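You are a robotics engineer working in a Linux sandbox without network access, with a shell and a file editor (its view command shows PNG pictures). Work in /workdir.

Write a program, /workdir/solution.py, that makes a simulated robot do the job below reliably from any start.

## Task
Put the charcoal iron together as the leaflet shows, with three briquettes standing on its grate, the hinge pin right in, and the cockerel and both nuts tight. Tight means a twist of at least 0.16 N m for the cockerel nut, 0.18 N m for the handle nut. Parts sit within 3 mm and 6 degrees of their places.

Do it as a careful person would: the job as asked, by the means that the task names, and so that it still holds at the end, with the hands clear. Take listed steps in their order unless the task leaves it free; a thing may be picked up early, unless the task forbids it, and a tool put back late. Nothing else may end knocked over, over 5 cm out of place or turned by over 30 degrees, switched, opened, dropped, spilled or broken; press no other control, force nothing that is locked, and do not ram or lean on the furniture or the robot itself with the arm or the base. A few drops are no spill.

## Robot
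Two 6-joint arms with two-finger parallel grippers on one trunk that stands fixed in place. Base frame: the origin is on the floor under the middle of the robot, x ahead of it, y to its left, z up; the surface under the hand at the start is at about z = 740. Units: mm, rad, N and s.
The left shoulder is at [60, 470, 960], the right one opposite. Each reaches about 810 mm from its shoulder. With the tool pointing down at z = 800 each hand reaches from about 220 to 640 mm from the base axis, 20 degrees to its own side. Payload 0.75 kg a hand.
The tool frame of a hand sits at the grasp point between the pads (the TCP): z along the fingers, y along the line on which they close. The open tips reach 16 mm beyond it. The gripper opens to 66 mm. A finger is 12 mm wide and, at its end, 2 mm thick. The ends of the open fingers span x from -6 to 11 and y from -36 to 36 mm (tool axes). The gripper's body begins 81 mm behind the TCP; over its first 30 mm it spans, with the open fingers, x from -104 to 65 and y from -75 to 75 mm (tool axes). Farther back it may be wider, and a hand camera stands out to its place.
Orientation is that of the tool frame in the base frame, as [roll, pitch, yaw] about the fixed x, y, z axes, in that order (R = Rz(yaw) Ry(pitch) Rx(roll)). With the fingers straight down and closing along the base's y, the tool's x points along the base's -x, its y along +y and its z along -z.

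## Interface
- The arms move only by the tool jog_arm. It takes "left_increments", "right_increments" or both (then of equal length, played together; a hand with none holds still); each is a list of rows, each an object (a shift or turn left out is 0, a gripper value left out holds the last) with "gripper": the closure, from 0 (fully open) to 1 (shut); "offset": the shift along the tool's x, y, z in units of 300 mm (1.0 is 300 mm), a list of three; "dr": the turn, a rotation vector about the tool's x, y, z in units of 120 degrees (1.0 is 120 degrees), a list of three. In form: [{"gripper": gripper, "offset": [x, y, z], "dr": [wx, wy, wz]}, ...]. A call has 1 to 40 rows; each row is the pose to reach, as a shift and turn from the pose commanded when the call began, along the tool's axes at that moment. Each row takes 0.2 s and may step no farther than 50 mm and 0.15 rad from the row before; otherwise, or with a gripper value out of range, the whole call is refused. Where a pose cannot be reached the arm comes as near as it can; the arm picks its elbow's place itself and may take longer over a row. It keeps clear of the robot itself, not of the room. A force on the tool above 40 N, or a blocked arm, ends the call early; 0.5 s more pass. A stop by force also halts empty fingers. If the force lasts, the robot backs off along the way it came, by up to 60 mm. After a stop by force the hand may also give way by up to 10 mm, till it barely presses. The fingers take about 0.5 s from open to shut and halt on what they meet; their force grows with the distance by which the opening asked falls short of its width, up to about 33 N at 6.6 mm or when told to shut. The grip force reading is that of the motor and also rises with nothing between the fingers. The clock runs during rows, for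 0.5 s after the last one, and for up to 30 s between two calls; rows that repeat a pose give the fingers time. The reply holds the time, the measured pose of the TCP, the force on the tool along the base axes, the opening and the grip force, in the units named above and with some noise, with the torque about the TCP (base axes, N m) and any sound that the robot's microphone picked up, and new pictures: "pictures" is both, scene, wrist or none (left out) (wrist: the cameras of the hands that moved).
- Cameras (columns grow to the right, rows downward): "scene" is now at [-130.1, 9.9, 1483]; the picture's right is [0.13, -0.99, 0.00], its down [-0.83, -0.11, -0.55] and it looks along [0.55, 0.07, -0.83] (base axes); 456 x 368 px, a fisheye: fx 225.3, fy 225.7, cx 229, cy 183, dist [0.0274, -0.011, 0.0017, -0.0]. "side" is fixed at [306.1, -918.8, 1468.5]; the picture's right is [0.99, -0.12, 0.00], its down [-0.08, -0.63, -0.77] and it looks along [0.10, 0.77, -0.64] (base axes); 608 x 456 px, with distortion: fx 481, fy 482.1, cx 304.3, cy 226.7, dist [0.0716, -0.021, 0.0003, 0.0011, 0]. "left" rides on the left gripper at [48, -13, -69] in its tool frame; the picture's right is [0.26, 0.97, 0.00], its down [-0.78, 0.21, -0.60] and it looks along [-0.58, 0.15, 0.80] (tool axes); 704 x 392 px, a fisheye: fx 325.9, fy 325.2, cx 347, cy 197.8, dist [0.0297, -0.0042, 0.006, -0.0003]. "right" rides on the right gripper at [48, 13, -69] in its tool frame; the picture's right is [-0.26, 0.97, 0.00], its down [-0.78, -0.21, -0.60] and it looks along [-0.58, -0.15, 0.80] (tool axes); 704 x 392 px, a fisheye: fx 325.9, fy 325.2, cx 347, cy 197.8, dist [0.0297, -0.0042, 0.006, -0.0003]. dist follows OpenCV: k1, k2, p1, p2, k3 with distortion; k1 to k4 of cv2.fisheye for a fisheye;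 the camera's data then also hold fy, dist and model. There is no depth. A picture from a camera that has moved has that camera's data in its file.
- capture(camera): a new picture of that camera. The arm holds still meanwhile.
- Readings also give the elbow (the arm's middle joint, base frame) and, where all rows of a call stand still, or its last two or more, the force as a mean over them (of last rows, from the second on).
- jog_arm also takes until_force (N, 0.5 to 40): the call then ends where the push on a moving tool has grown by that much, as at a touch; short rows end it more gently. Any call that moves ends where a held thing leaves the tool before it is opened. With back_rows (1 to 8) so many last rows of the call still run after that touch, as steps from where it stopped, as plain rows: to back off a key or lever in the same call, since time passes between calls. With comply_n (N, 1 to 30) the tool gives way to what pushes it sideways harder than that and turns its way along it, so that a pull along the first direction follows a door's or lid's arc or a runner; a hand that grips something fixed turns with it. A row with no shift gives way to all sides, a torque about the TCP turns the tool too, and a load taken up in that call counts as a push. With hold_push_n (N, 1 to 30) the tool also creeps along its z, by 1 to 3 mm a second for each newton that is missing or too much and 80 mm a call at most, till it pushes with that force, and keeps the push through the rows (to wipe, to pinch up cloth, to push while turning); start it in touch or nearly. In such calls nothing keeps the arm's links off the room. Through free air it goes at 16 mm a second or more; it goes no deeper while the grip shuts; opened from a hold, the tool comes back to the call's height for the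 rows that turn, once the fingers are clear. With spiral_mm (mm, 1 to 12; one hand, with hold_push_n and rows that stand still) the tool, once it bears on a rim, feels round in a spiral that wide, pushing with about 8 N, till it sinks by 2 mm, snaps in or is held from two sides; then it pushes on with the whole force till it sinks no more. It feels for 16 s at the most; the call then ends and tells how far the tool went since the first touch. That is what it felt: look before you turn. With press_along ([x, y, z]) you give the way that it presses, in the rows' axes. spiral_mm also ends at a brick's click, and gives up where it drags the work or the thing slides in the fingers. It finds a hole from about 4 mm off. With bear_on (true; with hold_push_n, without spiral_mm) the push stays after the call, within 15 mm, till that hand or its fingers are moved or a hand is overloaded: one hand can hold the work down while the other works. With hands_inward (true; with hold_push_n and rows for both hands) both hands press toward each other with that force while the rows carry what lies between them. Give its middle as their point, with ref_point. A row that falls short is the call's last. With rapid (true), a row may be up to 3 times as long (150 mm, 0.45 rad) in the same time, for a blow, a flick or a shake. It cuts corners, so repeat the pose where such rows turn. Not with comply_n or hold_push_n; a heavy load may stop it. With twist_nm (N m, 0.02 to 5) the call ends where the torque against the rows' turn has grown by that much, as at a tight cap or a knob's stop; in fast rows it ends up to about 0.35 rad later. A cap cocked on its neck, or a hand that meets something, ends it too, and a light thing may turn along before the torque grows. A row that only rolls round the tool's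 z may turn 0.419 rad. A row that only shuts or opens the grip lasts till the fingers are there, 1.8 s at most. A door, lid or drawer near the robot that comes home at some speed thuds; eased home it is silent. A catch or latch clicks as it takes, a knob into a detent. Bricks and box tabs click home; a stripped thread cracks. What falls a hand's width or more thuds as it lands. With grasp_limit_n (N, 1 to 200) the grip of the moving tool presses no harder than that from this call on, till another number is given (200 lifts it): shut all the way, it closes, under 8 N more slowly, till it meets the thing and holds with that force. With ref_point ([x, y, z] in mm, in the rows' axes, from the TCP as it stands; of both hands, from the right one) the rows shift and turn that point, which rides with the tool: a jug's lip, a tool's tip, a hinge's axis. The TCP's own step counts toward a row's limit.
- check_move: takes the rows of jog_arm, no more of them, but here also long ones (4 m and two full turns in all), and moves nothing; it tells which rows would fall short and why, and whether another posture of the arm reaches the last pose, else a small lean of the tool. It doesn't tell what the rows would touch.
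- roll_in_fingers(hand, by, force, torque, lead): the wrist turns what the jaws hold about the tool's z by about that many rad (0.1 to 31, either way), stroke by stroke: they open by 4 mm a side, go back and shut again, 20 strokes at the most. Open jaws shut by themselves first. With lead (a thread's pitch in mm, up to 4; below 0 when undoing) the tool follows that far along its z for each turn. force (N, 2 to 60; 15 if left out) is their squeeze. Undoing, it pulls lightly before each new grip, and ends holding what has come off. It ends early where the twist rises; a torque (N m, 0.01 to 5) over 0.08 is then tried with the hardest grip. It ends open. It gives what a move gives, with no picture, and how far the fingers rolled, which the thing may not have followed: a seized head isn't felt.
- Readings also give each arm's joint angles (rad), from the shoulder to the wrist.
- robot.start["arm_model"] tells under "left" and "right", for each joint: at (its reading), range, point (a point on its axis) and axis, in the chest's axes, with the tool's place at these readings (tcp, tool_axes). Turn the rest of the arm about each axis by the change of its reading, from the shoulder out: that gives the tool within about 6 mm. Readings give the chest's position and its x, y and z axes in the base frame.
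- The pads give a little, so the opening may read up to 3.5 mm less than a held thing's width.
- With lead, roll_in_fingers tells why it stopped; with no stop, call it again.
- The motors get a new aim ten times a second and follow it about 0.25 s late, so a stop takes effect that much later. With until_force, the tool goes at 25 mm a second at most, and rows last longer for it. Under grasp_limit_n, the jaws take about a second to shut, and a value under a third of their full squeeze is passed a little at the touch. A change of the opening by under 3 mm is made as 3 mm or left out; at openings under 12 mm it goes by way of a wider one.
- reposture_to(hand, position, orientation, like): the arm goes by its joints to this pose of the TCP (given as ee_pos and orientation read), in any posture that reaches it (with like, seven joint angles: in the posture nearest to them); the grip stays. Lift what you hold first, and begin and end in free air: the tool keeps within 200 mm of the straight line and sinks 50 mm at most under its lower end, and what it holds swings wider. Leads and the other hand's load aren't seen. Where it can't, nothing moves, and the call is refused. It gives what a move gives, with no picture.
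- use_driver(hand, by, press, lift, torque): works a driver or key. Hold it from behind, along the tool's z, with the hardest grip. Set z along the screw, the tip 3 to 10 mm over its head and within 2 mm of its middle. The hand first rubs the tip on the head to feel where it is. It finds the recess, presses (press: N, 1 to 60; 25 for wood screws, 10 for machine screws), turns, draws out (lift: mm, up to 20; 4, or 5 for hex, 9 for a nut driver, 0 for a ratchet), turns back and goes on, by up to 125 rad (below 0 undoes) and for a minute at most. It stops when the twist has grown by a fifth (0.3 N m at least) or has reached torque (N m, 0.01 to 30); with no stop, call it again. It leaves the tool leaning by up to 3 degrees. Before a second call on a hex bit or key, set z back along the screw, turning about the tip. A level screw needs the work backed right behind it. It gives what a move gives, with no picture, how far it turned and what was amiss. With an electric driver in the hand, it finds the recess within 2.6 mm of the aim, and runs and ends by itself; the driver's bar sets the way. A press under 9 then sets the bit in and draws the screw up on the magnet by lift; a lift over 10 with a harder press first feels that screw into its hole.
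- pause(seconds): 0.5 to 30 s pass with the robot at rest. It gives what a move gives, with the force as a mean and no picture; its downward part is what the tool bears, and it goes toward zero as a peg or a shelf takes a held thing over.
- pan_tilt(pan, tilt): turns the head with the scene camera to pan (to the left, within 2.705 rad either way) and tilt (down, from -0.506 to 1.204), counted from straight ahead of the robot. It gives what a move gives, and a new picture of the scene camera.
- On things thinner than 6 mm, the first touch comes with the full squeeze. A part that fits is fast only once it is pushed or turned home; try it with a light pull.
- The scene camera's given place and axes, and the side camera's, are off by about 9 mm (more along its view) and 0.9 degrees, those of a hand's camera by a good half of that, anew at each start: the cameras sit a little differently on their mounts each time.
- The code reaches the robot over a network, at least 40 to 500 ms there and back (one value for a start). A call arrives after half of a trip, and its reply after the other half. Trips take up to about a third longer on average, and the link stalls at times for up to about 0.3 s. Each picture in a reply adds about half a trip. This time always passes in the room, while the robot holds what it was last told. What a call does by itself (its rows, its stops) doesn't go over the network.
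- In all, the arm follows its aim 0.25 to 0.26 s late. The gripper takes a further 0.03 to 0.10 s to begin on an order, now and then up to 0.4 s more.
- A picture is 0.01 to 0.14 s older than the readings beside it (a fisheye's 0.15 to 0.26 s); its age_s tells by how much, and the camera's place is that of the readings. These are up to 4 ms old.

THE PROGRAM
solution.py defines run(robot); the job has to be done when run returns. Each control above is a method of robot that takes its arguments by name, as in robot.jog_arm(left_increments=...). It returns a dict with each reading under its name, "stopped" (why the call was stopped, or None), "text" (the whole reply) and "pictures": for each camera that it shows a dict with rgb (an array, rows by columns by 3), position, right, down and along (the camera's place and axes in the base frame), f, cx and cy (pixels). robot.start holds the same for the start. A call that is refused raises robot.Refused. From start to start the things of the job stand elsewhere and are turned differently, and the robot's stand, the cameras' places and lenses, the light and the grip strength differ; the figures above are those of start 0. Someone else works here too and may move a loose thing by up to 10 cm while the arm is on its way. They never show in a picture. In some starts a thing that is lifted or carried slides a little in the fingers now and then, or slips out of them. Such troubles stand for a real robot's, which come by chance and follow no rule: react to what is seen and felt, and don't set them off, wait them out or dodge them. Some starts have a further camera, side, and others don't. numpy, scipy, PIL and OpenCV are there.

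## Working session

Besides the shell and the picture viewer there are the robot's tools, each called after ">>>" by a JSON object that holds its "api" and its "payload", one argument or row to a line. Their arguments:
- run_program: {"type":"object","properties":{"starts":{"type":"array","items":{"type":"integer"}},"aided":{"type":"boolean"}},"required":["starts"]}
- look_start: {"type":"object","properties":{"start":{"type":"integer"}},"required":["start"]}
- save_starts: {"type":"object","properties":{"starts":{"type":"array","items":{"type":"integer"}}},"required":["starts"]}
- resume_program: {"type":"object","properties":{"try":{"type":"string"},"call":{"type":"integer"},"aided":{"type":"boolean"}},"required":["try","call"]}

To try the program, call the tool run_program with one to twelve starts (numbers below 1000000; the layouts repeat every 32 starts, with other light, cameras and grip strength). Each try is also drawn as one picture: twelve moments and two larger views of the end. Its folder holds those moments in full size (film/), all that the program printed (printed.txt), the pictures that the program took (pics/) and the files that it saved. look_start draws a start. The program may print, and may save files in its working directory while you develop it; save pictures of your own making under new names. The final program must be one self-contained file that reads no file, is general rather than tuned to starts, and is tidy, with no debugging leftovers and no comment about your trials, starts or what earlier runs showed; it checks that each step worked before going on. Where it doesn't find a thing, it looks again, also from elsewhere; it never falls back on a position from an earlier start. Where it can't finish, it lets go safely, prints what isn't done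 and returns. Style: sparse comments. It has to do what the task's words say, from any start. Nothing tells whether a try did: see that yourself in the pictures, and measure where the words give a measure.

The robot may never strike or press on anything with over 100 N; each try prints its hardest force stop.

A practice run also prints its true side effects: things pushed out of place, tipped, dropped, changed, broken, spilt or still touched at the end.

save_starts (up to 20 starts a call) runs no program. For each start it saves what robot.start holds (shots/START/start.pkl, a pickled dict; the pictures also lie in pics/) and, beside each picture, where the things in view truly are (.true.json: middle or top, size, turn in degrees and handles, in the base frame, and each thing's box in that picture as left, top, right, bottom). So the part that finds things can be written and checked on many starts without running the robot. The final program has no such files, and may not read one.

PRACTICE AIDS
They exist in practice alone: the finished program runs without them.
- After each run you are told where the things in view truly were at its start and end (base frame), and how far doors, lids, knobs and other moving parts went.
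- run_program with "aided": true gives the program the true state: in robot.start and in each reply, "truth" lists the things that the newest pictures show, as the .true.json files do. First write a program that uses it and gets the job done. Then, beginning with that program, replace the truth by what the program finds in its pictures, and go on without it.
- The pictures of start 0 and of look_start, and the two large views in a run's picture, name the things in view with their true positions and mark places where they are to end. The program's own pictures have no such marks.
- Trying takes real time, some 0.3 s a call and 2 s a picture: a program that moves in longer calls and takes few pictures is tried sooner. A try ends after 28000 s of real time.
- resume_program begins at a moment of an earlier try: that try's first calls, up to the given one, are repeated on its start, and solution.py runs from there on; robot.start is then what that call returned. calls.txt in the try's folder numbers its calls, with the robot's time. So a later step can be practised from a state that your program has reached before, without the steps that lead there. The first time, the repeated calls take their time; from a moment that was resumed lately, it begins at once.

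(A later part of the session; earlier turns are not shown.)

>>> {"api": "run_program", "payload": {
  "starts": [100,111,119,137]
}}

```text
start 100: the program ran to its end; ended at 1018 s after 398 calls; force stops 0; side effects: none; picture: runs/028_start100/film.png
truly, at the start (base frame, mm): charcoal iron body middle [534.0, -17.0, 787.0], turned -96.0 degrees; air shutter middle [644.0, -148.0, 746.0], turned 7.0 degrees; fire grate middle [491.0, 241.0, 768.0], turned -79.0 degrees; charcoal briquette middle [695.0, 431.0, 762.0], turned -39.0 degrees; charcoal briquette middle [679.0, 247.0, 762.0], turned -165.0 degrees; charcoal briquette middle [602.0, 148.0, 762.0], turned 131.0 degrees; iron lid middle [318.0, 257.0, 792.0], turned -87.0 degrees; hinge pin middle [431.0, -370.0, 756.0], turned -90.0 degrees; heat shield middle [557.0, -322.0, 759.0], turned -86.0 degrees; wooden handle middle [370.0, 49.0, 752.0], turned -153.0 degrees; short sleeve middle [430.0, -40.0, 750.0], turned 123.0 degrees; long sleeve middle [403.0, -413.0, 767.0], turned -160.0 degrees; short sleeve middle [454.0, -448.0, 750.0], turned 7.0 degrees; long sleeve middle [353.0, -499.0, 759.0], turned 30.0 degrees; cockerel nut middle [351.0, -242.0, 757.0], turned -70.0 degrees; handle nut middle [448.0, -503.0, 747.0], turned -77.0 degrees
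truly, at the end (base frame, mm): charcoal iron body middle [342.0, 89.0, 787.0], turned 101.0 degrees; air shutter middle [363.0, -15.0, 779.0], turned 101.0 degrees; fire grate middle [345.0, 76.0, 780.0], turned 101.0 degrees; charcoal briquette middle [355.0, 25.0, 783.0], turned -138.0 degrees; charcoal briquette middle [345.0, 74.0, 783.0], turned -139.0 degrees; charcoal briquette middle [337.0, 120.0, 783.0], turned 41.0 degrees; iron lid middle [436.0, 298.0, 792.0], turned 149.0 degrees; hinge pin middle [431.0, -370.0, 756.0], turned -90.0 degrees; heat shield middle [557.0, -322.0, 759.0], turned -86.0 degrees; wooden handle middle [494.0, 416.0, 752.0], turned 180.0 degrees; short sleeve middle [311.0, -122.0, 750.0], turned -130.0 degrees; long sleeve middle [403.0, -413.0, 767.0], turned -160.0 degrees; short sleeve middle [454.0, -448.0, 750.0], turned 7.0 degrees; long sleeve middle [353.0, -499.0, 759.0], turned 30.0 degrees; cockerel nut middle [351.0, -242.0, 757.0], turned -70.0 degrees; handle nut middle [448.0, -503.0, 747.0], turned -77.0 degrees
231 581s Trying again: the left arm was halted: stopped in row 3 (left hand): the held thing left the tool; the commanded pose is now the measured one
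296 740s Trying again: the lid stuck 11 mm from its seat
307 770s Trying again: the lid stuck 18 mm from its seat
318 800s Trying again: the lid stuck 19 mm from its seat
332 842s Trying again: the lid stuck 12 mm from its seat
348 888s Trying again: the lid stuck 7 mm from its seat
362 923s Trying again: the lid stuck 7 mm from its seat
373 954s Trying again: the lid stuck 17 mm from its seat
389 999s Trying again: the lid stuck 6 mm from its seat
GAVE UP
fitted 5 calls 398 t 1017.8 cpu 98

start 111: the program ran to its end; ended at 255 s after 49 calls; force stops 0; side effects: none; picture: runs/028_start111/film.png
truly, at the start (base frame, mm): charcoal iron body middle [482.0, 94.0, 787.0], turned 139.0 degrees; air shutter middle [248.0, -90.0, 746.0], turned -164.0 degrees; fire grate middle [489.0, 456.0, 768.0], turned -69.0 degrees; charcoal briquette middle [690.0, 468.0, 762.0], turned 96.0 degrees; charcoal briquette middle [703.0, 334.0, 762.0], turned -74.0 degrees; charcoal briquette middle [542.0, 299.0, 762.0], turned 92.0 degrees; iron lid middle [324.0, 407.0, 792.0], turned -93.0 degrees; hinge pin middle [436.0, -270.0, 756.0], turned -90.0 degrees; heat shield middle [580.0, -212.0, 759.0], turned -88.0 degrees; wooden handle middle [322.0, 48.0, 752.0], turned -89.0 degrees; short sleeve middle [515.0, -105.0, 750.0], turned -175.0 degrees; long sleeve middle [623.0, -316.0, 759.0], turned 55.0 degrees; short sleeve middle [404.0, -201.0, 758.0], turned -140.0 degrees; long sleeve middle [587.0, -76.0, 759.0], turned -130.0 degrees; cockerel nut middle [336.0, -391.0, 749.0], turned -133.0 degrees; handle nut middle [429.0, -371.0, 747.0], turned -19.0 degrees
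truly, at the end (base frame, mm): charcoal iron body middle [482.0, 94.0, 787.0], turned 139.0 degrees; air shutter middle [248.0, -90.0, 746.0], turned -164.0 degrees; fire grate middle [489.0, 456.0, 768.0], turned -69.0 degrees; charcoal briquette middle [690.0, 468.0, 762.0], turned 96.0 degrees; charcoal briquette middle [703.0, 334.0, 762.0], turned -74.0 degrees; charcoal briquette middle [542.0, 299.0, 762.0], turned 92.0 degrees; iron lid middle [324.0, 407.0, 792.0], turned -93.0 degrees; hinge pin middle [436.0, -270.0, 756.0], turned -90.0 degrees; heat shield middle [580.0, -212.0, 759.0], turned -88.0 degrees; wooden handle middle [322.0, 48.0, 752.0], turned -89.0 degrees; short sleeve middle [515.0, -105.0, 750.0], turned -175.0 degrees; long sleeve middle [623.0, -316.0, 759.0], turned 55.0 degrees; short sleeve middle [404.0, -201.0, 758.0], turned -140.0 degrees; long sleeve middle [587.0, -76.0, 759.0], turned -130.0 degrees; cockerel nut middle [336.0, -391.0, 749.0], turned -133.0 degrees; handle nut middle [429.0, -371.0, 747.0], turned -19.0 degrees
24 88s Trying again: no free way for the hand
48 221s Trying again: no way was found to bring the body within reach
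48 221s Trying again: no way was found to bring the body within reach
48 221s Trying again: no way was found to bring the body within reach
48 221s Trying again: no way was found to bring the body within reach
48 221s Trying again: no way was found to bring the body within reach
48 221s Trying again: no way was found to bring the body within reach
48 221s Trying again: no way was found to bring the body within reach
GAVE UP
fitted 0 calls 49 t 254.5 cpu 73

start 119: the program ran to its end; ended at 1479 s after 560 calls; force stops 0; side effects: none; picture: runs/028_start119/film.png
truly, at the start (base frame, mm): charcoal iron body middle [534.0, -69.0, 787.0], turned 37.0 degrees; air shutter middle [355.0, -208.0, 751.0], turned -90.0 degrees; fire grate middle [502.0, 252.0, 768.0], turned -84.0 degrees; charcoal briquette middle [542.0, 409.0, 762.0], turned 162.0 degrees; charcoal briquette middle [501.0, 123.0, 762.0], turned 30.0 degrees; charcoal briquette middle [613.0, 148.0, 762.0], turned -89.0 degrees; iron lid middle [337.0, 273.0, 792.0], turned -99.0 degrees; hinge pin middle [431.0, -420.0, 756.0], turned -90.0 degrees; heat shield middle [569.0, -290.0, 759.0], turned -98.0 degrees; wooden handle middle [310.0, 10.0, 752.0], turned 47.0 degrees; short sleeve middle [298.0, -516.0, 750.0], turned -83.0 degrees; long sleeve middle [269.0, -273.0, 759.0], turned 45.0 degrees; short sleeve middle [344.0, -146.0, 750.0], turned -94.0 degrees; long sleeve middle [493.0, -322.0, 759.0], turned 137.0 degrees; cockerel nut middle [343.0, -565.0, 749.0], turned -99.0 degrees; handle nut middle [683.0, -411.0, 747.0], turned -23.0 degrees
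truly, at the end (base frame, mm): charcoal iron body middle [330.0, -88.0, 787.0], turned 98.0 degrees; air shutter middle [345.0, -193.0, 779.0], turned 98.0 degrees; fire grate middle [333.0, -102.0, 780.0], turned 98.0 degrees; charcoal briquette middle [339.0, -152.0, 783.0], turned -142.0 degrees; charcoal briquette middle [325.0, -57.0, 783.0], turned -82.0 degrees; charcoal briquette middle [332.0, -105.0, 783.0], turned -22.0 degrees; iron lid middle [330.0, -88.0, 870.0], turned 98.0 degrees; hinge pin middle [375.0, -200.0, 746.0], turned 102.0 degrees; heat shield middle [569.0, -290.0, 759.0], turned -98.0 degrees; wooden handle middle [496.0, -533.0, 752.0], turned 1.0 degrees; short sleeve middle [298.0, -516.0, 750.0], turned -83.0 degrees; long sleeve middle [269.0, -273.0, 759.0], turned 45.0 degrees; short sleeve middle [281.0, -326.0, 750.0], turned -35.0 degrees; long sleeve middle [493.0, -322.0, 759.0], turned 137.0 degrees; cockerel nut middle [306.0, 94.0, 767.0], turned -149.0 degrees; handle nut middle [683.0, -411.0, 747.0], turned -23.0 degrees
216 598s Trying again: the briquette stuck 4 mm from its seat
226 616s Trying again: the briquette stuck 4 mm from its seat
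236 634s Trying again: the briquette stuck 4 mm from its seat
246 652s Trying again: the briquette stuck 4 mm from its seat
256 671s Trying again: the briquette stuck 4 mm from its seat
312 808s Trying again: the lid stuck 11 mm from its seat
397 1022s Trying again: the hinge pin stuck 87 mm from its seat
481 1248s Trying again: the cockerel did not go on its stud
489 1270s Trying again: the cockerel did not go on its stud
497 1293s Trying again: the cockerel did not go on its stud
505 1315s Trying again: the cockerel did not go on its stud
516 1349s Trying again: the cockerel did not go on its stud
527 1382s Trying again: the cockerel did not go on its stud
538 1416s Trying again: the cockerel did not go on its stud
549 1450s Trying again: the cockerel did not go on its stud
GAVE UP
fitted 7 calls 560 t 1478.6 cpu 133

start 137: the program ran to its end; ended at 2143 s after 877 calls; force stops 0; side effects: none; picture: runs/028_start137/film.png
truly, at the start (base frame, mm): charcoal iron body middle [566.0, 27.0, 787.0], turned -89.0 degrees; air shutter middle [593.0, -155.0, 746.0], turned 103.0 degrees; fire grate middle [454.0, 353.0, 768.0], turned 77.0 degrees; charcoal briquette middle [637.0, 402.0, 762.0], turned 79.0 degrees; charcoal briquette middle [489.0, 201.0, 762.0], turned 81.0 degrees; charcoal briquette middle [684.0, 269.0, 762.0], turned -155.0 degrees; iron lid middle [303.0, 262.0, 792.0], turned -93.0 degrees; hinge pin middle [448.0, -352.0, 756.0], turned -83.0 degrees; heat shield middle [560.0, -290.0, 759.0], turned -90.0 degrees; wooden handle middle [376.0, -2.0, 752.0], turned 156.0 degrees; short sleeve middle [541.0, -397.0, 750.0], turned 24.0 degrees; long sleeve middle [335.0, -116.0, 759.0], turned 116.0 degrees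; short sleeve middle [341.0, -70.0, 750.0], turned -5.0 degrees; long sleeve middle [430.0, -125.0, 759.0], turned 61.0 degrees; cockerel nut middle [366.0, -534.0, 749.0], turned -88.0 degrees; handle nut middle [297.0, -475.0, 747.0], turned 0.0 degrees
truly, at the end (base frame, mm): charcoal iron body middle [316.0, -26.0, 787.0], turned 88.0 degrees; air shutter middle [312.0, -132.0, 779.0], turned 88.0 degrees; fire grate middle [316.0, -39.0, 780.0], turned 88.0 degrees; charcoal briquette middle [313.0, -86.0, 783.0], turned 87.0 degrees; charcoal briquette middle [317.0, 6.0, 783.0], turned 148.0 degrees; charcoal briquette middle [316.0, -42.0, 783.0], turned -152.0 degrees; iron lid middle [315.0, -25.0, 870.0], turned 88.0 degrees; hinge pin middle [318.0, -138.0, 825.0], turned 88.0 degrees; heat shield middle [314.0, -40.0, 842.0], turned 88.0 degrees; wooden handle middle [314.0, -39.0, 893.0], turned 88.0 degrees; short sleeve middle [316.0, 15.0, 831.0], turned 144.0 degrees; long sleeve middle [317.0, 16.0, 862.0], turned -101.0 degrees; short sleeve middle [312.0, -94.0, 831.0], turned -99.0 degrees; long sleeve middle [313.0, -94.0, 862.0], turned 62.0 degrees; cockerel nut middle [319.0, 65.0, 848.0], turned 58.0 degrees; handle nut middle [313.0, -94.0, 912.0], turned 178.0 degrees
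275 719s Trying again: the lid stuck 16 mm from its seat
286 750s Trying again: the lid stuck 16 mm from its seat
418 1080s Trying again: the place for the cockerel is taken
525 1310s Trying again: the cockerel was not gripped well
529 1326s Trying again: there is no room to grip the cockerel
560 1381s Trying again: the short sleeve was not gripped well
563 1394s Trying again: the short sleeve is not where it was
FINISHED
fitted 16 calls 877 t 2142.8 cpu 152
```

```bash
cd /workdir; cut -c1-170 dry0.txt | grep -v '^   '; grep -n -A60 "^2[2-3][0-9] .*plan" runs/028_start100/trace.txt | sed -n 1,22p | cut -c1-200; awk '$1>=280 && $1<=400' runs/028_start100/trace.txt | cut -c1-190
```

```text
8 FAIL at 15 sim1279 calls546 cpu43 {'put shutter': 2, 'put handle': 1, 'drag': 4, 'put briquette': 1, 'put short sleeve': 3, 'put long sleeve': 1, 'put cockerel': 2, 'pu
9 OK sim1219 calls519 cpu36 {'put lid': 1, 'drag': 4, 'put shutter': 2, 'put briquette': 1, 'put short sleeve': 1, 'put handle': 1, 'put cockerel': 2} 
11 OK sim1137 calls486 cpu36 {'put short sleeve': 1, 'drag': 4, 'put cockerel': 2, 'put long sleeve': 1, 'put nut': 2} 
13 OK sim1357 calls581 cpu65 {'put lid': 1, 'put handle': 1, 'drag': 4, 'put shutter': 1, 'put briquette': 2, 'put short sleeve': 2, 'put cockerel': 2, 'put long sleeve':
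15 OK sim1133 calls474 cpu52 {'put handle': 1, 'drag': 2, 'put briquette': 1, 'put cockerel': 1, 'put long sleeve': 2, 'put nut': 1} 
16 OK sim1089 calls478 cpu41 {'put grate': 1, 'put lid': 1, 'put handle': 1, 'drag': 4, 'put briquette': 2, 'put cockerel': 1} 
17 OK sim1300 calls554 cpu71 {'put handle': 1, 'drag': 9, 'put shutter': 1, 'put briquette': 1, 'put cockerel': 1, 'put long sleeve': 1, 'put nut': 1} 
18 FAIL at 6 sim583 calls254 cpu31 {'put lid': 1, 'put handle': 2, 'drag': 3, 'put briquette': 2} 
21 OK sim1165 calls493 cpu52 {'put grate': 1, 'put lid': 1, 'put handle': 1, 'drag': 3, 'put briquette': 2, 'put short sleeve': 1, 'put cockerel': 1} 
22 OK sim1342 calls586 cpu52 {'put handle': 1, 'put short sleeve': 3, 'put lid': 1, 'drag': 5, 'put shutter': 1, 'put briquette': 1, 'put cockerel': 1, 'put long sleeve':
23 OK sim1215 calls525 cpu44 {'put handle': 1, 'drag': 6, 'put lid': 1, 'put briquette': 1, 'put short sleeve': 1, 'put cockerel': 2, 'put nut': 1} 
24 OK sim1257 calls536 cpu43 {'put lid': 1, 'drag': 5, 'put shutter': 1, 'put briquette': 2, 'put short sleeve': 2, 'put cockerel': 1, 'put handle': 1} 
25 OK sim1164 calls509 cpu56 {'put grate': 1, 'put lid': 1, 'put short sleeve': 2, 'drag': 4, 'put briquette': 2, 'put handle': 1, 'put cockerel': 1} 
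27 FAIL at 11 sim886 calls378 cpu41 {'put handle': 1, 'put short sleeve': 1, 'put shutter': 1, 'drag': 3, 'put briquette': 1, 'put cockerel': 2} 
28 OK sim1159 calls508 cpu44 {'put handle': 2, 'put lid': 1, 'drag': 5, 'put briquette': 2, 'put cockerel': 2} 
29 OK sim1095 calls478 cpu32 {'put handle': 1, 'drag': 5, 'put briquette': 1, 'put short sleeve': 1, 'put cockerel': 2} 
30 OK sim1304 calls553 cpu39 {'put handle': 1, 'drag': 4, 'put shutter': 1, 'put briquette': 1, 'put long sleeve': 2, 'put cockerel': 2, 'put short sleeve': 1, 'put nut':
31 OK sim1096 calls488 cpu37 {'put lid': 1, 'drag': 5, 'put briquette': 2, 'put handle': 1, 'put long sleeve': 1, 'put cockerel': 1} 
0 OK sim1224 calls536 cpu50 {'put grate': 1, 'put lid': 1, 'drag': 5, 'put short sleeve': 2, 'put shutter': 1, 'put briquette': 1, 'put handle': 1, 'put cockerel': 2} 
1 OK sim1192 calls516 cpu47 {'put handle': 2, 'put lid': 1, 'drag': 4, 'put shutter': 1, 'put briquette': 1, 'put long sleeve': 1, 'put cockerel': 2} 
2 OK sim1192 calls510 cpu38 {'put lid': 1, 'put handle': 2, 'drag': 4, 'put shutter': 1, 'put briquette': 1, 'put short sleeve': 1, 'put cockerel': 1} 
3 OK sim1209 calls513 cpu45 {'put handle': 1, 'drag': 3, 'put long sleeve': 3, 'put cockerel': 2, 'put short sleeve': 1, 'put nut': 1} 
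4 OK sim1109 calls484 cpu42 {'put handle': 1, 'put grate': 1, 'put lid': 1, 'drag': 4, 'put briquette': 1, 'put cockerel': 1, 'put short sleeve': 1} 
5 OK sim1141 calls488 cpu34 {'put handle': 1, 'drag': 3, 'put shutter': 1, 'put briquette': 3, 'put cockerel': 1, 'put nut': 1} 
10 OK sim1246 calls541 cpu48 {'put handle': 2, 'put shutter': 1, 'put lid': 1, 'drag': 5, 'put briquette': 1, 'put long sleeve': 2, 'put cockerel': 2} 
20 OK sim1432 calls597 cpu59 {'put handle': 1, 'drag': 4, 'put shutter': 1, 'put briquette': 1, 'put short sleeve': 2, 'put cockerel': 3, 'put long sleeve': 3, 'put nut':
26 OK sim1238 calls523 cpu41 {'put long sleeve': 1, 'drag': 4, 'put shutter': 1, 'put briquette': 2, 'put cockerel': 2, 'put nut': 2} 
172:223 562s plan briquette[693. 437. 762.] l15@[693. 437.] l15@[580. 510.] l0@[580. 510.] l0@[353.  30.]
173-224 568s look l briquette:0.85/0.85[-0.7 -0.4 -2.4][-0.3 -0.1  0. ]
174-225 570s look l briquette:0.89/1.00[ 0.4 -0.2  0.1][-0.1 -0.1 -0.3]
175-226 572s look l briquette:0.89/1.00[ 0.2  0.  -0.3][-0.1 -0.2 -0.2]
176-228 575s reached l gap42.0 F[6. 0. 1.] [-0.2  0.7  2. ]
177-229 576s close l gap32.1 F[-12.   1.   1.] w32.9
178-230 579s look l briquette:0.75/1.00[0.5 0.1 0.7][-0.1 -0.2 -0.3]
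179-230 579s == CK 4 cpu80
180:230 579s plan briquette[694. 436. 819.] l15@[694. 436.] l14@[353.  30.]
181-231 581s !! Trying again: the left arm was halted: stopped in row 3 (left hand): the held thing left the tool; the commanded pose is now the measured one
182-231 581s lost briquette[685. 437. 885.]
183-232 582s == CK 4 cpu80
184-235 592s identify missing []
185:235 592s plan briquette[643. 399. 756.] l45@[643. 399.] l45@[550. 330.] l0@[550. 330.] l0@[353.  30.]
186-237 600s look l briquette:0.81/0.68[ 0.6 -0.3  2.1][ 0.8 -0.2 -0.3]
187-238 602s look l briquette:0.82/0.87[0.2 0.6 0. ][ 0.2 -0.1 -0.2]
188-239 603s look l briquette:0.85/1.00[-0.1  0.3 -0. ][ 0.1 -0.1 -0.2]
189-241 606s reached l gap48.1 F[-5.  2.  3.] [ 0.8 -0.6  0.7]
190-242 607s close l gap37.2 F[-6.  2.  3.] w38
191-243 610s look l briquette:0.79/1.00[ 0.2  0.2 -0.1][ 0.1 -0.3 -0.1]
192-243 610s == CK 4 cpu81
193-243 610s plan briquette[642. 398. 809.] l44@[642. 398.] l45@[550. 330.] l0@[550. 330.] l0@[353.  30.]
280 692s reached l gap28.3 F[ 1. -1.  4.] [0.4 0.3 0. ]
281 693s close l gap17.8 F[-2.  0.  3.] w17.8
282 695s look l lid:0.51/0.28[0.6 0.2 0.9][-1.1  0.7  0.1]
282 695s == CK 5 cpu85
282 695s plan lid[338. 391. 845.] l0@[338. 391.] l1@[340.  94.]
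283 700s look l body:- lid:0.56/0.28[ 0.1 -0.1 -0.1][-0.1 -0.2  0.2]
284 704s look l body:0.75/0.46[ 0.2 -0.  -0.3][ 0.1 -0.2  0.1] lid:0.45/0.27[ 0.1 -0.8  0.3][ 0.6 -0.3  0.8]
285 707s look l body:0.81/0.33[ 0.5 -1.1 -1.9][-0.5 -0.3 -0.1] lid:0.41/0.27[ 0.2 -0.1  0.4][ 0.9 -0.8  0.4]
288 713s look l lid:0.67/0.27[0.  0.8 0. ][ 0.5  0.3 -0.9]
289 715s approach l gap17.8 F[ 1.  0. -3.] [ 0.3 -0.7 -0.3]
290 716s slide l gap17.8 F[0. 1. 6.] 12.0 [-0.5  0.7 -4. ] 4.0
291 721s felt l gap17.8 F[ 5. -6. -6.] 12.0 [-1.8  2.  -4.3] 4.3
292 727s felt l gap17.8 F[ 5. -7. -4.] 12.0 [-0.1 -0.5 -1.4] 1.4
293 728s slide l gap17.8 F[-4.  7. 14.] 4.0 [-0.3 -0.6 -7.5] 7.5
294 733s felt l gap17.8 F[ 4. -5. -0.] 4.0 [-0.3 -0.6 -5. ] 7.5
295 738s felt l gap17.8 F[ 3. -4.  0.] 4.0 [-0.4 -0.2 -4.8] 7.3
296 740s !! Trying again: the lid stuck 11 mm from its seat
296 740s == CK 5 cpu86
296 740s plan lid[338.  94. 898.] l1@[338.  94.] l1@[340.  94.]
297 742s look l body:- lid:0.45/0.27[ 0.1 -1.5  2.4][-0.3  1.9  1.2]
298 745s look l body:0.61/0.52[ 0.2 -1.  -0.9][-0.1 -0.3  0.3] lid:-
299 749s look l body:0.84/0.33[ 0.3 -0.5 -1. ][-0.6 -0.1 -0.2] lid:0.46/0.26[-0.1  1.3  4.4][ 0.7  1.9 -0.6]
302 755s look l lid:0.55/0.26[0.2 0.4 0.4][ 0.5 -0.  -0.2]
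303 757s approach l gap17.8 F[ 0.  2. -3.] [ 0.2 -0.3  0.2]
304 758s slide l gap17.8 F[ 0. -1.  9.] 12.0 [-0.   0.  -5.7] 5.7
305 764s felt l gap17.8 F[ 4. -7. -3.] 12.0 [-1.5  0.3 -5.1] 5.9
306 769s felt l gap17.8 F[ 7. -9. -1.] 12.0 [-1.9  0.4 -4.9] 5.8
307 770s !! Trying again: the lid stuck 18 mm from its seat
307 770s == CK 5 cpu88
307 770s plan lid[339.  94. 898.] l5@[339.  94.] l4@[340.  94.]
308 772s look l body:- lid:0.58/0.26[ 0.3  0.6 -0.3][ 0.  -0.4 -0.4]
309 775s look l body:0.73/0.46[0.2 0.1 0.1][ 0.1 -0.1  0.2] lid:0.41/0.26[0.1 0.3 0. ][ 0.   0.  -0.2]
310 779s look l body:0.81/0.32[ 0.3 -0.6 -1.1][-0.6 -0.2 -0.2] lid:0.41/0.26[0.1 0.1 0. ][ 0.  -0.1 -0. ]
313 785s look l lid:0.57/0.26[-0.   0.1  0.1][ 0.2 -0.1 -0.1]
314 787s approach l gap17.8 F[ 0. -0. -2.] [-0.2  0.7 -0.1]
315 788s slide l gap17.8 F[-2.  3.  6.] 12.0 [-0.6  1.1 -6.6] 6.6
316 794s felt l gap17.8 F[ 5. -7. -4.] 12.0 [-1.4  2.4 -5.1] 6.7
317 799s felt l gap17.8 F[  7. -11.  -3.] 12.0 [-2.   2.6 -5. ] 6.7
318 800s !! Trying again: the lid stuck 19 mm from its seat
318 800s == CK 5 cpu89
318 800s plan lid[340.  93. 898.] l4@[340.  93.] l4@[340.  94.]
319 802s look l body:- lid:0.58/0.26[-0.  -0.2 -0.2][0.4 0.2 0.2]
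320 805s look l body:0.64/0.49[ 0.1 -0.4 -0.3][-0.  -0.2  0.3] lid:-
321 809s look l body:0.80/0.28[ 0.2 -0.2 -0.7][-0.7 -0.  -0.3] lid:0.46/0.25[ 0.1 -0.2 -0.2][ 0.3 -0.2  0.2]
324 815s look l lid:0.52/0.27[ 0.2  0.  -4. ][ 0.3 -0.3  0.1]
325 817s approach l gap17.8 F[  6. -10.  -8.] [ 0.2  0.  -0.2]
326 818s slide l gap17.8 F[-2.  4.  7.] 12.0 [-0.2  0.3 -6.4] 6.4
327 823s felt l gap17.8 F[ 7. -9. -2.] 12.0 [-1.3  2.3 -5. ] 6.4
328 828s felt l gap17.8 F[ 4. -5. -6.] 12.0 [ 1.2 -1.  -0.9] 2.3
329 830s slide l gap17.8 F[-4.  4. 13.] 4.0 [ 1.3  0.1 -8.2] 8.2
330 835s felt l gap17.8 F[ 3. -5. -1.] 4.0 [ 1.   0.5 -4.7] 7.9
331 840s felt l gap17.8 F[ 4. -7. -1.] 4.0 [ 1.   0.7 -4.8] 7.7
332 842s !! Trying again: the lid stuck 12 mm from its seat
332 842s == CK 5 cpu91
332 842s plan lid[339.  93. 899.] l4@[339.  93.] l4@[340.  94.]
333 844s look l body:- lid:0.51/0.27[-0.6 -0.9  3.8][-0.6  2.1  0.5]
334 848s look l body:0.82/0.32[ 0.6 -1.5 -2.2][-1.  -0.4 -0.1] lid:0.42/0.26[-0.  -0.2  0. ][-0.2  0.1  0.1]
335 852s look l body:0.47/0.23[-1.2 -0.6  2.8][-0.2  0.9  0.3] lid:0.60/0.26[0.1 0.1 0.1][-0.1  0.1 -0.1]
338 858s look l lid:0.54/0.26[0.6 0.1 0.5][ 0.1  0.3 -0.1]
339 860s approach l gap17.8 F[ 0.  0. -1.] [-0.7 -0.1 -0.8]
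340 861s slide l gap17.8 F[ 2. -5. 10.] 12.0 [-0.8  0.4 -5.6] 5.6
341 866s felt l gap17.8 F[  6. -10.  -4.] 12.0 [-1.6  1.6 -4.7] 5.3
342 872s felt l gap17.8 F[  8. -11.  -8.] 12.0 [-0.5 -0.6  0.6] -0.3
343 873s slide l gap17.8 F[1. 0. 3.] 4.0 [-0.9 -0.4 -3.7] 3.7
344 878s felt l gap17.8 F[  8. -11.  -6.] 4.0 [-1.8  0.5 -3.6] 3.6
345 884s felt l gap17.8 F[  8. -11.  -5.] 4.0 [-1.9  0.4 -3.6] 3.6
347 886s bear l gap17.8 F[-1. -0. 14.] 7.3 [ -2.3   1.  -10.7]
348 888s !! Trying again: the lid stuck 7 mm from its seat
348 888s == CK 5 cpu93
348 888s plan lid[340.  95. 898.] l6@[340.  95.] l6@[340.  94.]
349 890s look l body:- lid:-
350 893s look l body:0.79/0.32[ 0.2 -0.5 -1. ][-0.9 -0.1 -0.3] lid:-
351 898s look l body:0.46/0.22[-1.4 -0.9  3.7][-0.4  1.1  0.2] lid:-
354 904s look l lid:-
355 906s approach l gap17.8 F[ 1. -1. -4.] [-1.2 -0.6  1.3]
356 907s slide l gap17.8 F[ 1. -1. -3.] 12.0 [-0.8 -0.5 -0.1] 0.1
357 908s slide l gap17.8 F[ 0. -0.  6.] 4.0 [-1.1 -0.3 -3.5] 3.5
358 914s felt l gap17.8 F[ 4. -6. -7.] 4.0 [-1.7  1.  -3.5] 3.5
359 919s felt l gap17.8 F[  6. -10.  -2.] 4.0 [-1.3  1.4 -3.4] 3.4
361 921s bear l gap17.8 F[-1.  1. 14.] 7.0 [ -1.6   1.6 -10.5]
362 923s !! Trying again: the lid stuck 7 mm from its seat
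362 923s == CK 5 cpu94
362 923s plan lid[340.  95. 898.] l6@[340.  95.] l6@[340.  94.]
363 925s look l body:- lid:-
364 929s look l body:0.78/0.29[ 0.3 -0.8 -1.6][-1.  -0.3 -0.3] lid:-
365 933s look l body:- lid:0.54/0.28[ 2.4  0.7 -7.1][ 0.4 -5.6 -0.5]
368 939s look l lid:0.59/0.27[0.7 0.1 0.5][ 0.1  0.3 -0.1]
369 941s approach l gap17.8 F[-3.  4. -4.] [-0.  -0.6  0.1]
370 942s slide l gap17.8 F[-0.  3.  8.] 12.0 [-0.7  0.2 -5.3] 5.3
371 948s felt l gap17.8 F[ 6. -8. -4.] 12.0 [-1.7  0.4 -5.2] 5.5
372 953s felt l gap17.8 F[ 6. -7. -4.] 12.0 [-2.   0.6 -5. ] 5.4
373 954s !! Trying again: the lid stuck 17 mm from its seat
373 954s == CK 5 cpu96
373 954s plan lid[340.  93. 899.] l1@[340.  93.] l1@[340.  94.]
374 956s look l body:- lid:0.53/0.27[0.5 0.2 0.3][-0.4 -0.2 -0.2]
375 960s look l body:0.75/0.51[ 0.1  0.  -0. ][ 0.1 -0.1  0.1] lid:0.39/0.28[0.2 0.1 0.2][-0.4  0.2 -0.1]
376 963s look l body:0.79/0.31[-0.1 -0.1 -0.3][-0.7  0.1 -0.4] lid:-
379 969s look l lid:-
380 971s approach l gap17.8 F[-5.  7.  7.] [-0.6  0.8 -6.3]
381 972s slide l gap17.8 F[-3.  4. 11.] 12.0 [ -1.4   2.  -11.4] 11.4
382 978s felt l gap17.8 F[ 7. -8. -3.] 12.0 [-0.4  1.6 -4.1] 10.5
383 983s felt l gap17.8 F[ 6. -9. -8.] 12.0 [ 0.3 -0.3  2.7] 2.9
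384 985s slide l gap17.8 F[ 2. -2. 12.] 4.0 [-1.3  2.4 -7.5] 7.5
385 990s felt l gap17.8 F[ 7. -9. -4.] 4.0 [-1.4  2.3 -5.2] 7.6
386 995s felt l gap17.8 F[  7. -11.  -6.] 4.0 [ 0.8  0.5 -0. ] 2.7
388 997s bear l gap17.8 F[-5.  7. 10.] 5.6 [ 0.2  1.1 -9.1]
389 999s !! Trying again: the lid stuck 6 mm from its seat
389 999s plan lid[338.  95. 898.] l1@[338.  95.] l0@[430. 300.]
390 1004s look l lid:0.58/0.29[ 0.2 -0.5 -0.9][0.6 2.3 0.6]
394 1010s bear l gap17.8 F[-2.  1.  9.] 3.5 [-3.5  1.5 -7. ]
397 1014s look l lid:0.77/0.42[ 1.9 -0.   1.1][ 0.4 -0.3 -1.1]
```

View /workdir/runs/028_start137/film.png

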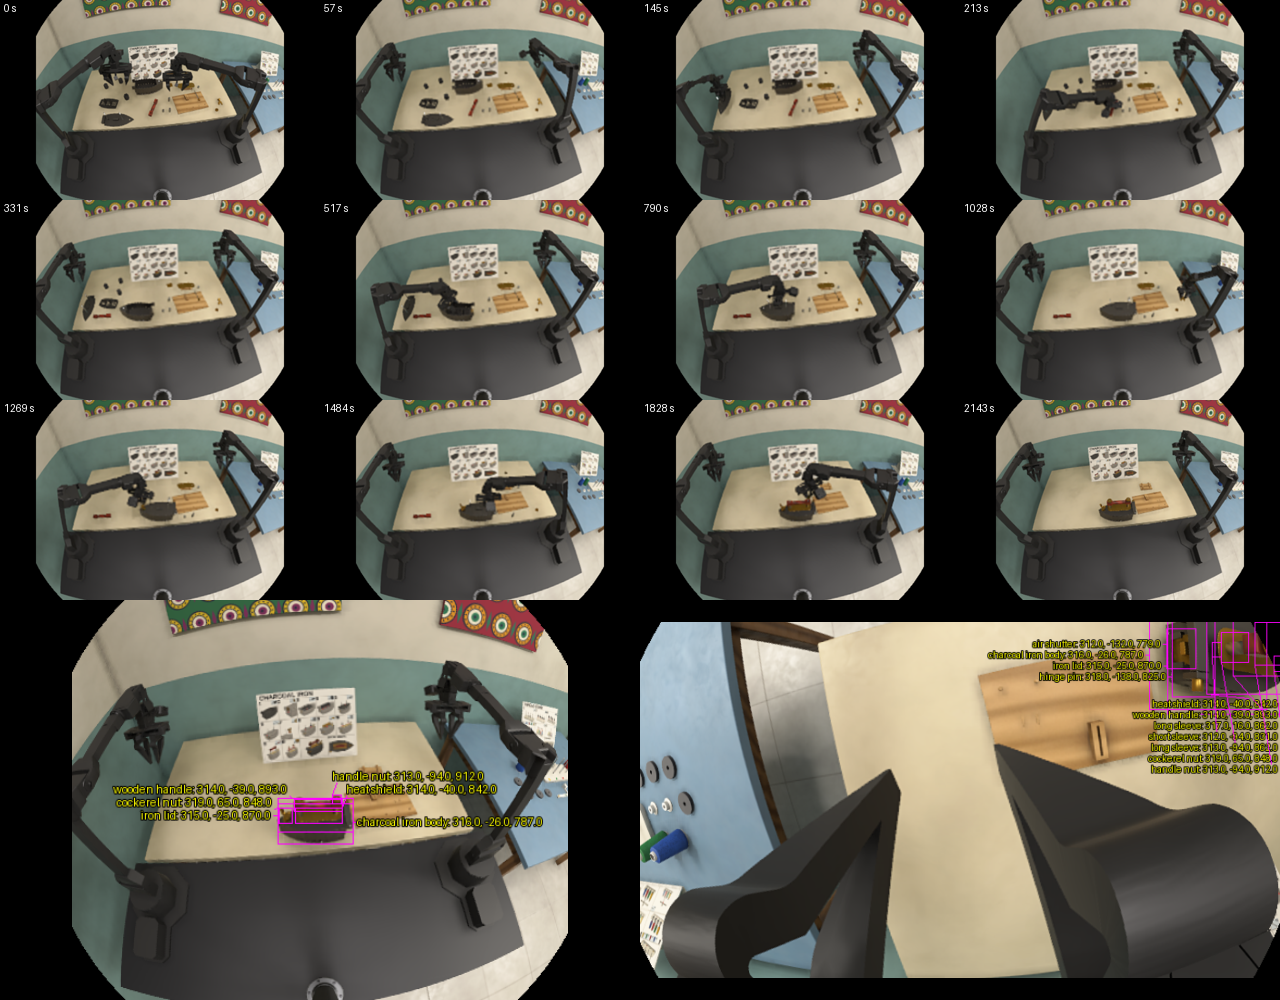

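```bash
cd /workdir && cat sheet.py; python3 sheet.py 028_start100 283,284,285,288,298,299 "" .9 2>&1 | tail -1; for s in 137 119; do grep -n "lid" runs/028_start$s/trace.txt | grep -n "plan lid" | head -12 | cut -c1-100; done; awk '$1>=260 && $1<=305' runs/028_start137/trace.txt | cut -c1-170 | grep -v CK;  awk '$1>=298 && $1<=335' runs/028_start119/trace.txt | cut -c1-170 | grep -v CK
```

```text
import sys,cv2,numpy as np,glob
# sheet.py run n1,n2,.. [crop x0,y0,x1,y1 of 1056x588] [scale]
run=glob.glob(f'/workdir/runs/{sys.argv[1]}*')[0] if '_' not in sys.argv[1] else f'/workdir/runs/{sys.argv[1]}'
c=list(map(int,sys.argv[3].split(','))) if len(sys.argv)>3 else [230,60,830,520];z=float(sys.argv[4]) if len(sys.argv)>4 else 1
ims=[]
for n in sys.argv[2].split(','):
    im=cv2.imread(f'{run}/dbg/{int(n):04d}.jpg')[c[1]:c[3],c[0]:c[2]];im=cv2.resize(im,None,fx=z,fy=z,interpolation=cv2.INTER_AREA if z<1 else cv2.INTER_CUBIC).copy()
    cv2.putText(im,n,(5,20),0,.7,(255,255,255),2);ims.append(im)
k=max(1,1850//ims[0].shape[1]);k=min(k,len(ims));ims+=[ims[0]*0]*(-len(ims)%k)
cv2.imwrite('/workdir/v/a.png',np.vstack([np.hstack(ims[i:i+k]) for i in range(0,len(ims),k)]))
ValueError: invalid literal for int() with base 10: ''
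1:6:22 79s plan lid[306. 265. 791.] l0@[306. 265.] l0@[430. 540.]
6:13:33 139s plan lid[306. 264. 846.] l0@[306. 264.] l0@[430. 540.]
29:206:255 660s plan lid[431. 540. 791.] l0@[431. 540.] l0@[338. 114.]
34:214:263 680s plan lid[431. 542. 845.] l0@[431. 542.] l0@[338. 113.]
41:225:275 719s plan lid[338. 113. 899.] l1@[338. 113.] l0@[338. 113.]
48:236:286 750s plan lid[339. 112. 899.] l2@[339. 112.] l1@[338. 113.]
1:6:22 82s plan lid[342. 269. 791.] l0@[342. 269.] l0@[370. 390.]
6:13:33 141s plan lid[342. 267. 846.] l0@[342. 267.] l0@[400. 390.]
44:248:290 737s plan lid[401. 389. 791.] l0@[401. 389.] l0@[341.  74.]
49:256:297 754s plan lid[401. 390. 846.] l0@[401. 390.] l0@[341.  74.]
57:270:312 808s plan lid[341.  74. 900.] l0@[341.  74.] l1@[341.  74.]
261 677s reached l gap27.6 F[ 2. -0.  2.] [-0.9 -0.7 -0. ]
262 678s close l gap17.8 F[0. 0. 5.] w17.8
263 680s look l lid:0.71/0.23[-1.1  0.1 -0.5][-0.1 -0.2 -0.2]
263 680s plan lid[431. 542. 845.] l0@[431. 542.] l0@[338. 113.]
265 688s look l body:- lid:0.60/0.23[0.9 0.3 0.6][ 0.2  0.5 -0.3]
266 692s look l body:0.78/0.39[-0.3 -0.4  0.2][-0.1  0.   0.2] lid:0.35/0.23[ 0.5 -0.3  0.3][-0.3 -0.2  0.7]
267 696s look l body:0.82/0.33[ 0.3 -1.1 -0.8][-0.6 -0.2  0.2] lid:0.38/0.23[ 0.3 -0.4  0.2][-0.3 -0.2  0.6]
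270 703s look l lid:0.59/0.23[ 0.   0.6 -0.1][ 0.2  0.2 -0.6]
271 705s approach l gap17.8 F[ 1.  0. -3.] [-0.2  0.6 -0.3]
272 706s slide l gap17.8 F[ 2. -0.  8.] 12.0 [-0.8  1.5 -4. ] 4.0
273 712s felt l gap17.8 F[ 3. -5. -5.] 12.0 [-0.1  2.3 -4.1] 4.1
274 717s felt l gap17.8 F[ 4. -7. -5.] 12.0 [-0.9  1.9 -4.3] 4.3
275 719s !! Trying again: the lid stuck 16 mm from its seat
275 719s plan lid[338. 113. 899.] l1@[338. 113.] l0@[338. 113.]
276 720s look l body:- lid:0.68/0.23[-0.3 -0.1  1.5][ 0.4  1.3 -0.2]
277 724s look l body:0.81/0.39[-0.2  0.1  0.4][ 0.1 -0.   0.1] lid:0.38/0.23[-0.1 -0.4 -0.2][-0.8  0.3  0.3]
278 728s look l body:0.81/0.39[ 0.2 -1.  -0.7][-0.6 -0.2  0.1] lid:0.39/0.23[ 0.2 -0.7  0.3][ 0.  -0.5  0.9]
281 735s look l lid:0.65/0.23[-0.   0.5  0. ][ 0.5  0.1 -0.6]
282 736s approach l gap17.8 F[ 1. -1. -3.] [-1.   0.4  0.1]
283 738s slide l gap17.8 F[ 1. -1.  5.] 12.0 [-1.6  1.6 -4. ] 4.1
284 743s felt l gap17.8 F[ 6. -7. -2.] 12.0 [-1.4  1.6 -4. ] 4.1
285 749s felt l gap17.8 F[ 6. -8. -4.] 12.0 [-3.3  2.4 -4.3] 4.3
286 750s !! Trying again: the lid stuck 16 mm from its seat
286 750s plan lid[339. 112. 899.] l2@[339. 112.] l1@[338. 113.]
287 752s look l body:- lid:0.53/0.23[-0.   0.2  1.1][-0.1  1.  -0.1]
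288 756s look l body:0.83/0.39[-0.1  0.3  0.4][ 0.2 -0.   0.1] lid:0.42/0.23[ 0.   0.1 -0.1][-0.8  0.2  0. ]
289 760s look l body:0.82/0.40[ 0.4 -0.4 -0.5][-0.5 -0.2  0. ] lid:0.39/0.23[ 0.2 -0.8  0.5][ 0.2 -0.1  0.9]
292 767s look l lid:0.53/0.23[ 0.   0.2 -0.1][ 0.1 -0.1 -0.1]
293 769s approach l gap17.8 F[-0.  0. -2.] [ 0.1  0.2 -0.8]
294 770s slide l gap17.8 F[ 0. -1.  6.] 12.0 [-0.7  0.8 -4.1] 4.1
295 776s felt l gap17.8 F[ 3. -5. -6.] 12.0 [ 0.  -0.2 -4.3] 4.3
296 781s felt l gap17.8 F[ 7. -9. -8.] 12.0 [ 0.2 -1.7  0.7] -0.7
297 783s slide l gap17.8 F[ 1. -1. -2.] 4.0 [ 0.  -1.3 -1.6] 1.6
299 786s bear l gap17.8 F[-6.  9.  2.] 0.6 [-0.1 -1.1 -4.1]
303 792s look l lid:0.70/0.37[-0.2  0.8  0.6][ 0.4  0.1 -0.4]
303 792s seated lid[338. 113. 870.] [-0.2  0.3  0.4] [ 0.4  0.1 -0.4] score0.70 n868 share0.37
303 792s drags [337. 109.]83 l[69. -0.]n9->[321. -25.]83c2
303 792s plan short sleeve[344. -67. 750.] r15@[344. -67.] r15@[ 280. -210.]
299 764s look l body:- lid:0.68/0.27[0.3 0.1 0.3][ 0.2  0.2 -0.2]
300 768s look l body:0.74/0.40[ 0.3 -0.2  0.2][-0.4 -0.2  0.5] lid:0.44/0.26[ 0.3 -0.1  0.2][ 0.  -0.2  0.2]
301 773s look l body:0.53/0.32[-0.  -0.9  2.1][-0.   0.4  0.2] lid:0.60/0.27[0.2 0.2 0.2][ 0.1  0.3 -0.2]
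304 780s look l lid:0.68/0.27[ 0.1  0.1 -0. ][-0.   0.1 -0.1]
305 782s approach l gap17.7 F[ 0.  1. -3.] [ 0.1  0.1 -0.5]
306 783s slide l gap17.7 F[-0.  2.  5.] 12.0 [-0.9  0.8 -4.3] 4.3
307 788s felt l gap17.7 F[  7. -11.  -4.] 12.0 [-1.5  0.8 -4.2] 4.2
308 794s felt l gap17.7 F[  7. -10.  -7.] 12.0 [-1.7 -0.9 -0.5] 0.5
309 796s slide l gap17.7 F[-1.  2. 13.] 4.0 [-1.5 -0.8 -7.4] 7.4
310 801s felt l gap17.7 F[ 5. -8. -4.] 4.0 [-1.4 -0.8 -4.8] 7.3
311 806s felt l gap17.7 F[ 4. -6. -2.] 4.0 [-1.5 -0.7 -5. ] 7.2
312 808s !! Trying again: the lid stuck 11 mm from its seat
312 808s plan lid[341.  74. 900.] l0@[341.  74.] l1@[341.  74.]
313 810s look l body:- lid:0.61/0.27[-1.8 -0.2  4.8][-0.4  3.6  0.1]
314 814s look l body:0.76/0.40[ 0.1 -0.3 -0.3][-0.1 -0.1  0.1] lid:0.36/0.26[-0.1 -0.2  0.1][-0.1  0.   0.4]
315 819s look l body:0.54/0.32[-0.2  0.   2.1][ 0.1  0.5 -0. ] lid:0.62/0.27[0.2 0.2 0. ][-0.1  0.1 -0.3]
318 826s look l lid:0.65/0.26[-0.1  0.  -0.1][ 0.1 -0.  -0.1]
319 828s approach l gap17.7 F[ 1. -0. -3.] [-0.9  0.2 -0.2]
320 830s slide l gap17.7 F[ 1. -1. -2.] 12.0 [-0.5 -0.  -0.3] 0.3
321 831s slide l gap17.7 F[ 1. -0. -3.] 4.0 [-0.4  0.6  0.1] -0.1
323 834s bear l gap17.7 F[ 2. -3. 10.] 0.8 [-1.1  0.7 -4.3]
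327 840s look l lid:0.70/0.41[ 0.1 -0.7  0. ][ 0.4 -0.6 -0.1]
327 840s seated lid[342.  73. 871.] [ 0.2 -0.3  0.6] [ 0.4 -0.6 -0.1] score0.70 n863 share0.41
327 840s drags [341.  69.]82 r[69. -0.]n11->[337. -95.]96c2
327 840s plan handle[ 280. -181.  752.] r0@[ 280. -181.] r0@[ 490. -540.]
331 859s look r handle:0.72/0.73[ 1.3 -0.3 -2.1][ 1.  -1.5  0.2]
332 861s look r handle:0.67/0.69[ 0.9 -0.2 -0.7][-0.2 -0.8  0.3]
333 863s look r handle:0.52/0.70[ 1.7  0.1 -0.7][ 1.2 -0.1 -0.1]
335 866s reached r gap32.8 F[-4. -5.  2.] [0.2 0.5 0.2]
```

View /workdir/v/a.png

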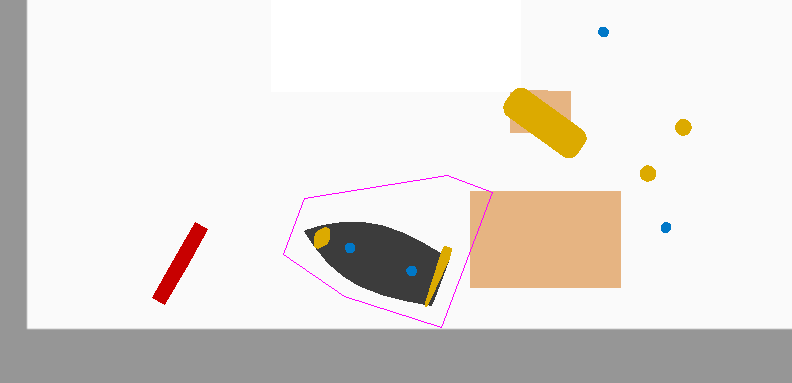

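```bash
cd /workdir && python3 sheet.py 028_start100 283,284,285,288,298,299 0,0,1056,588 .87
```

```text
(no output)
```

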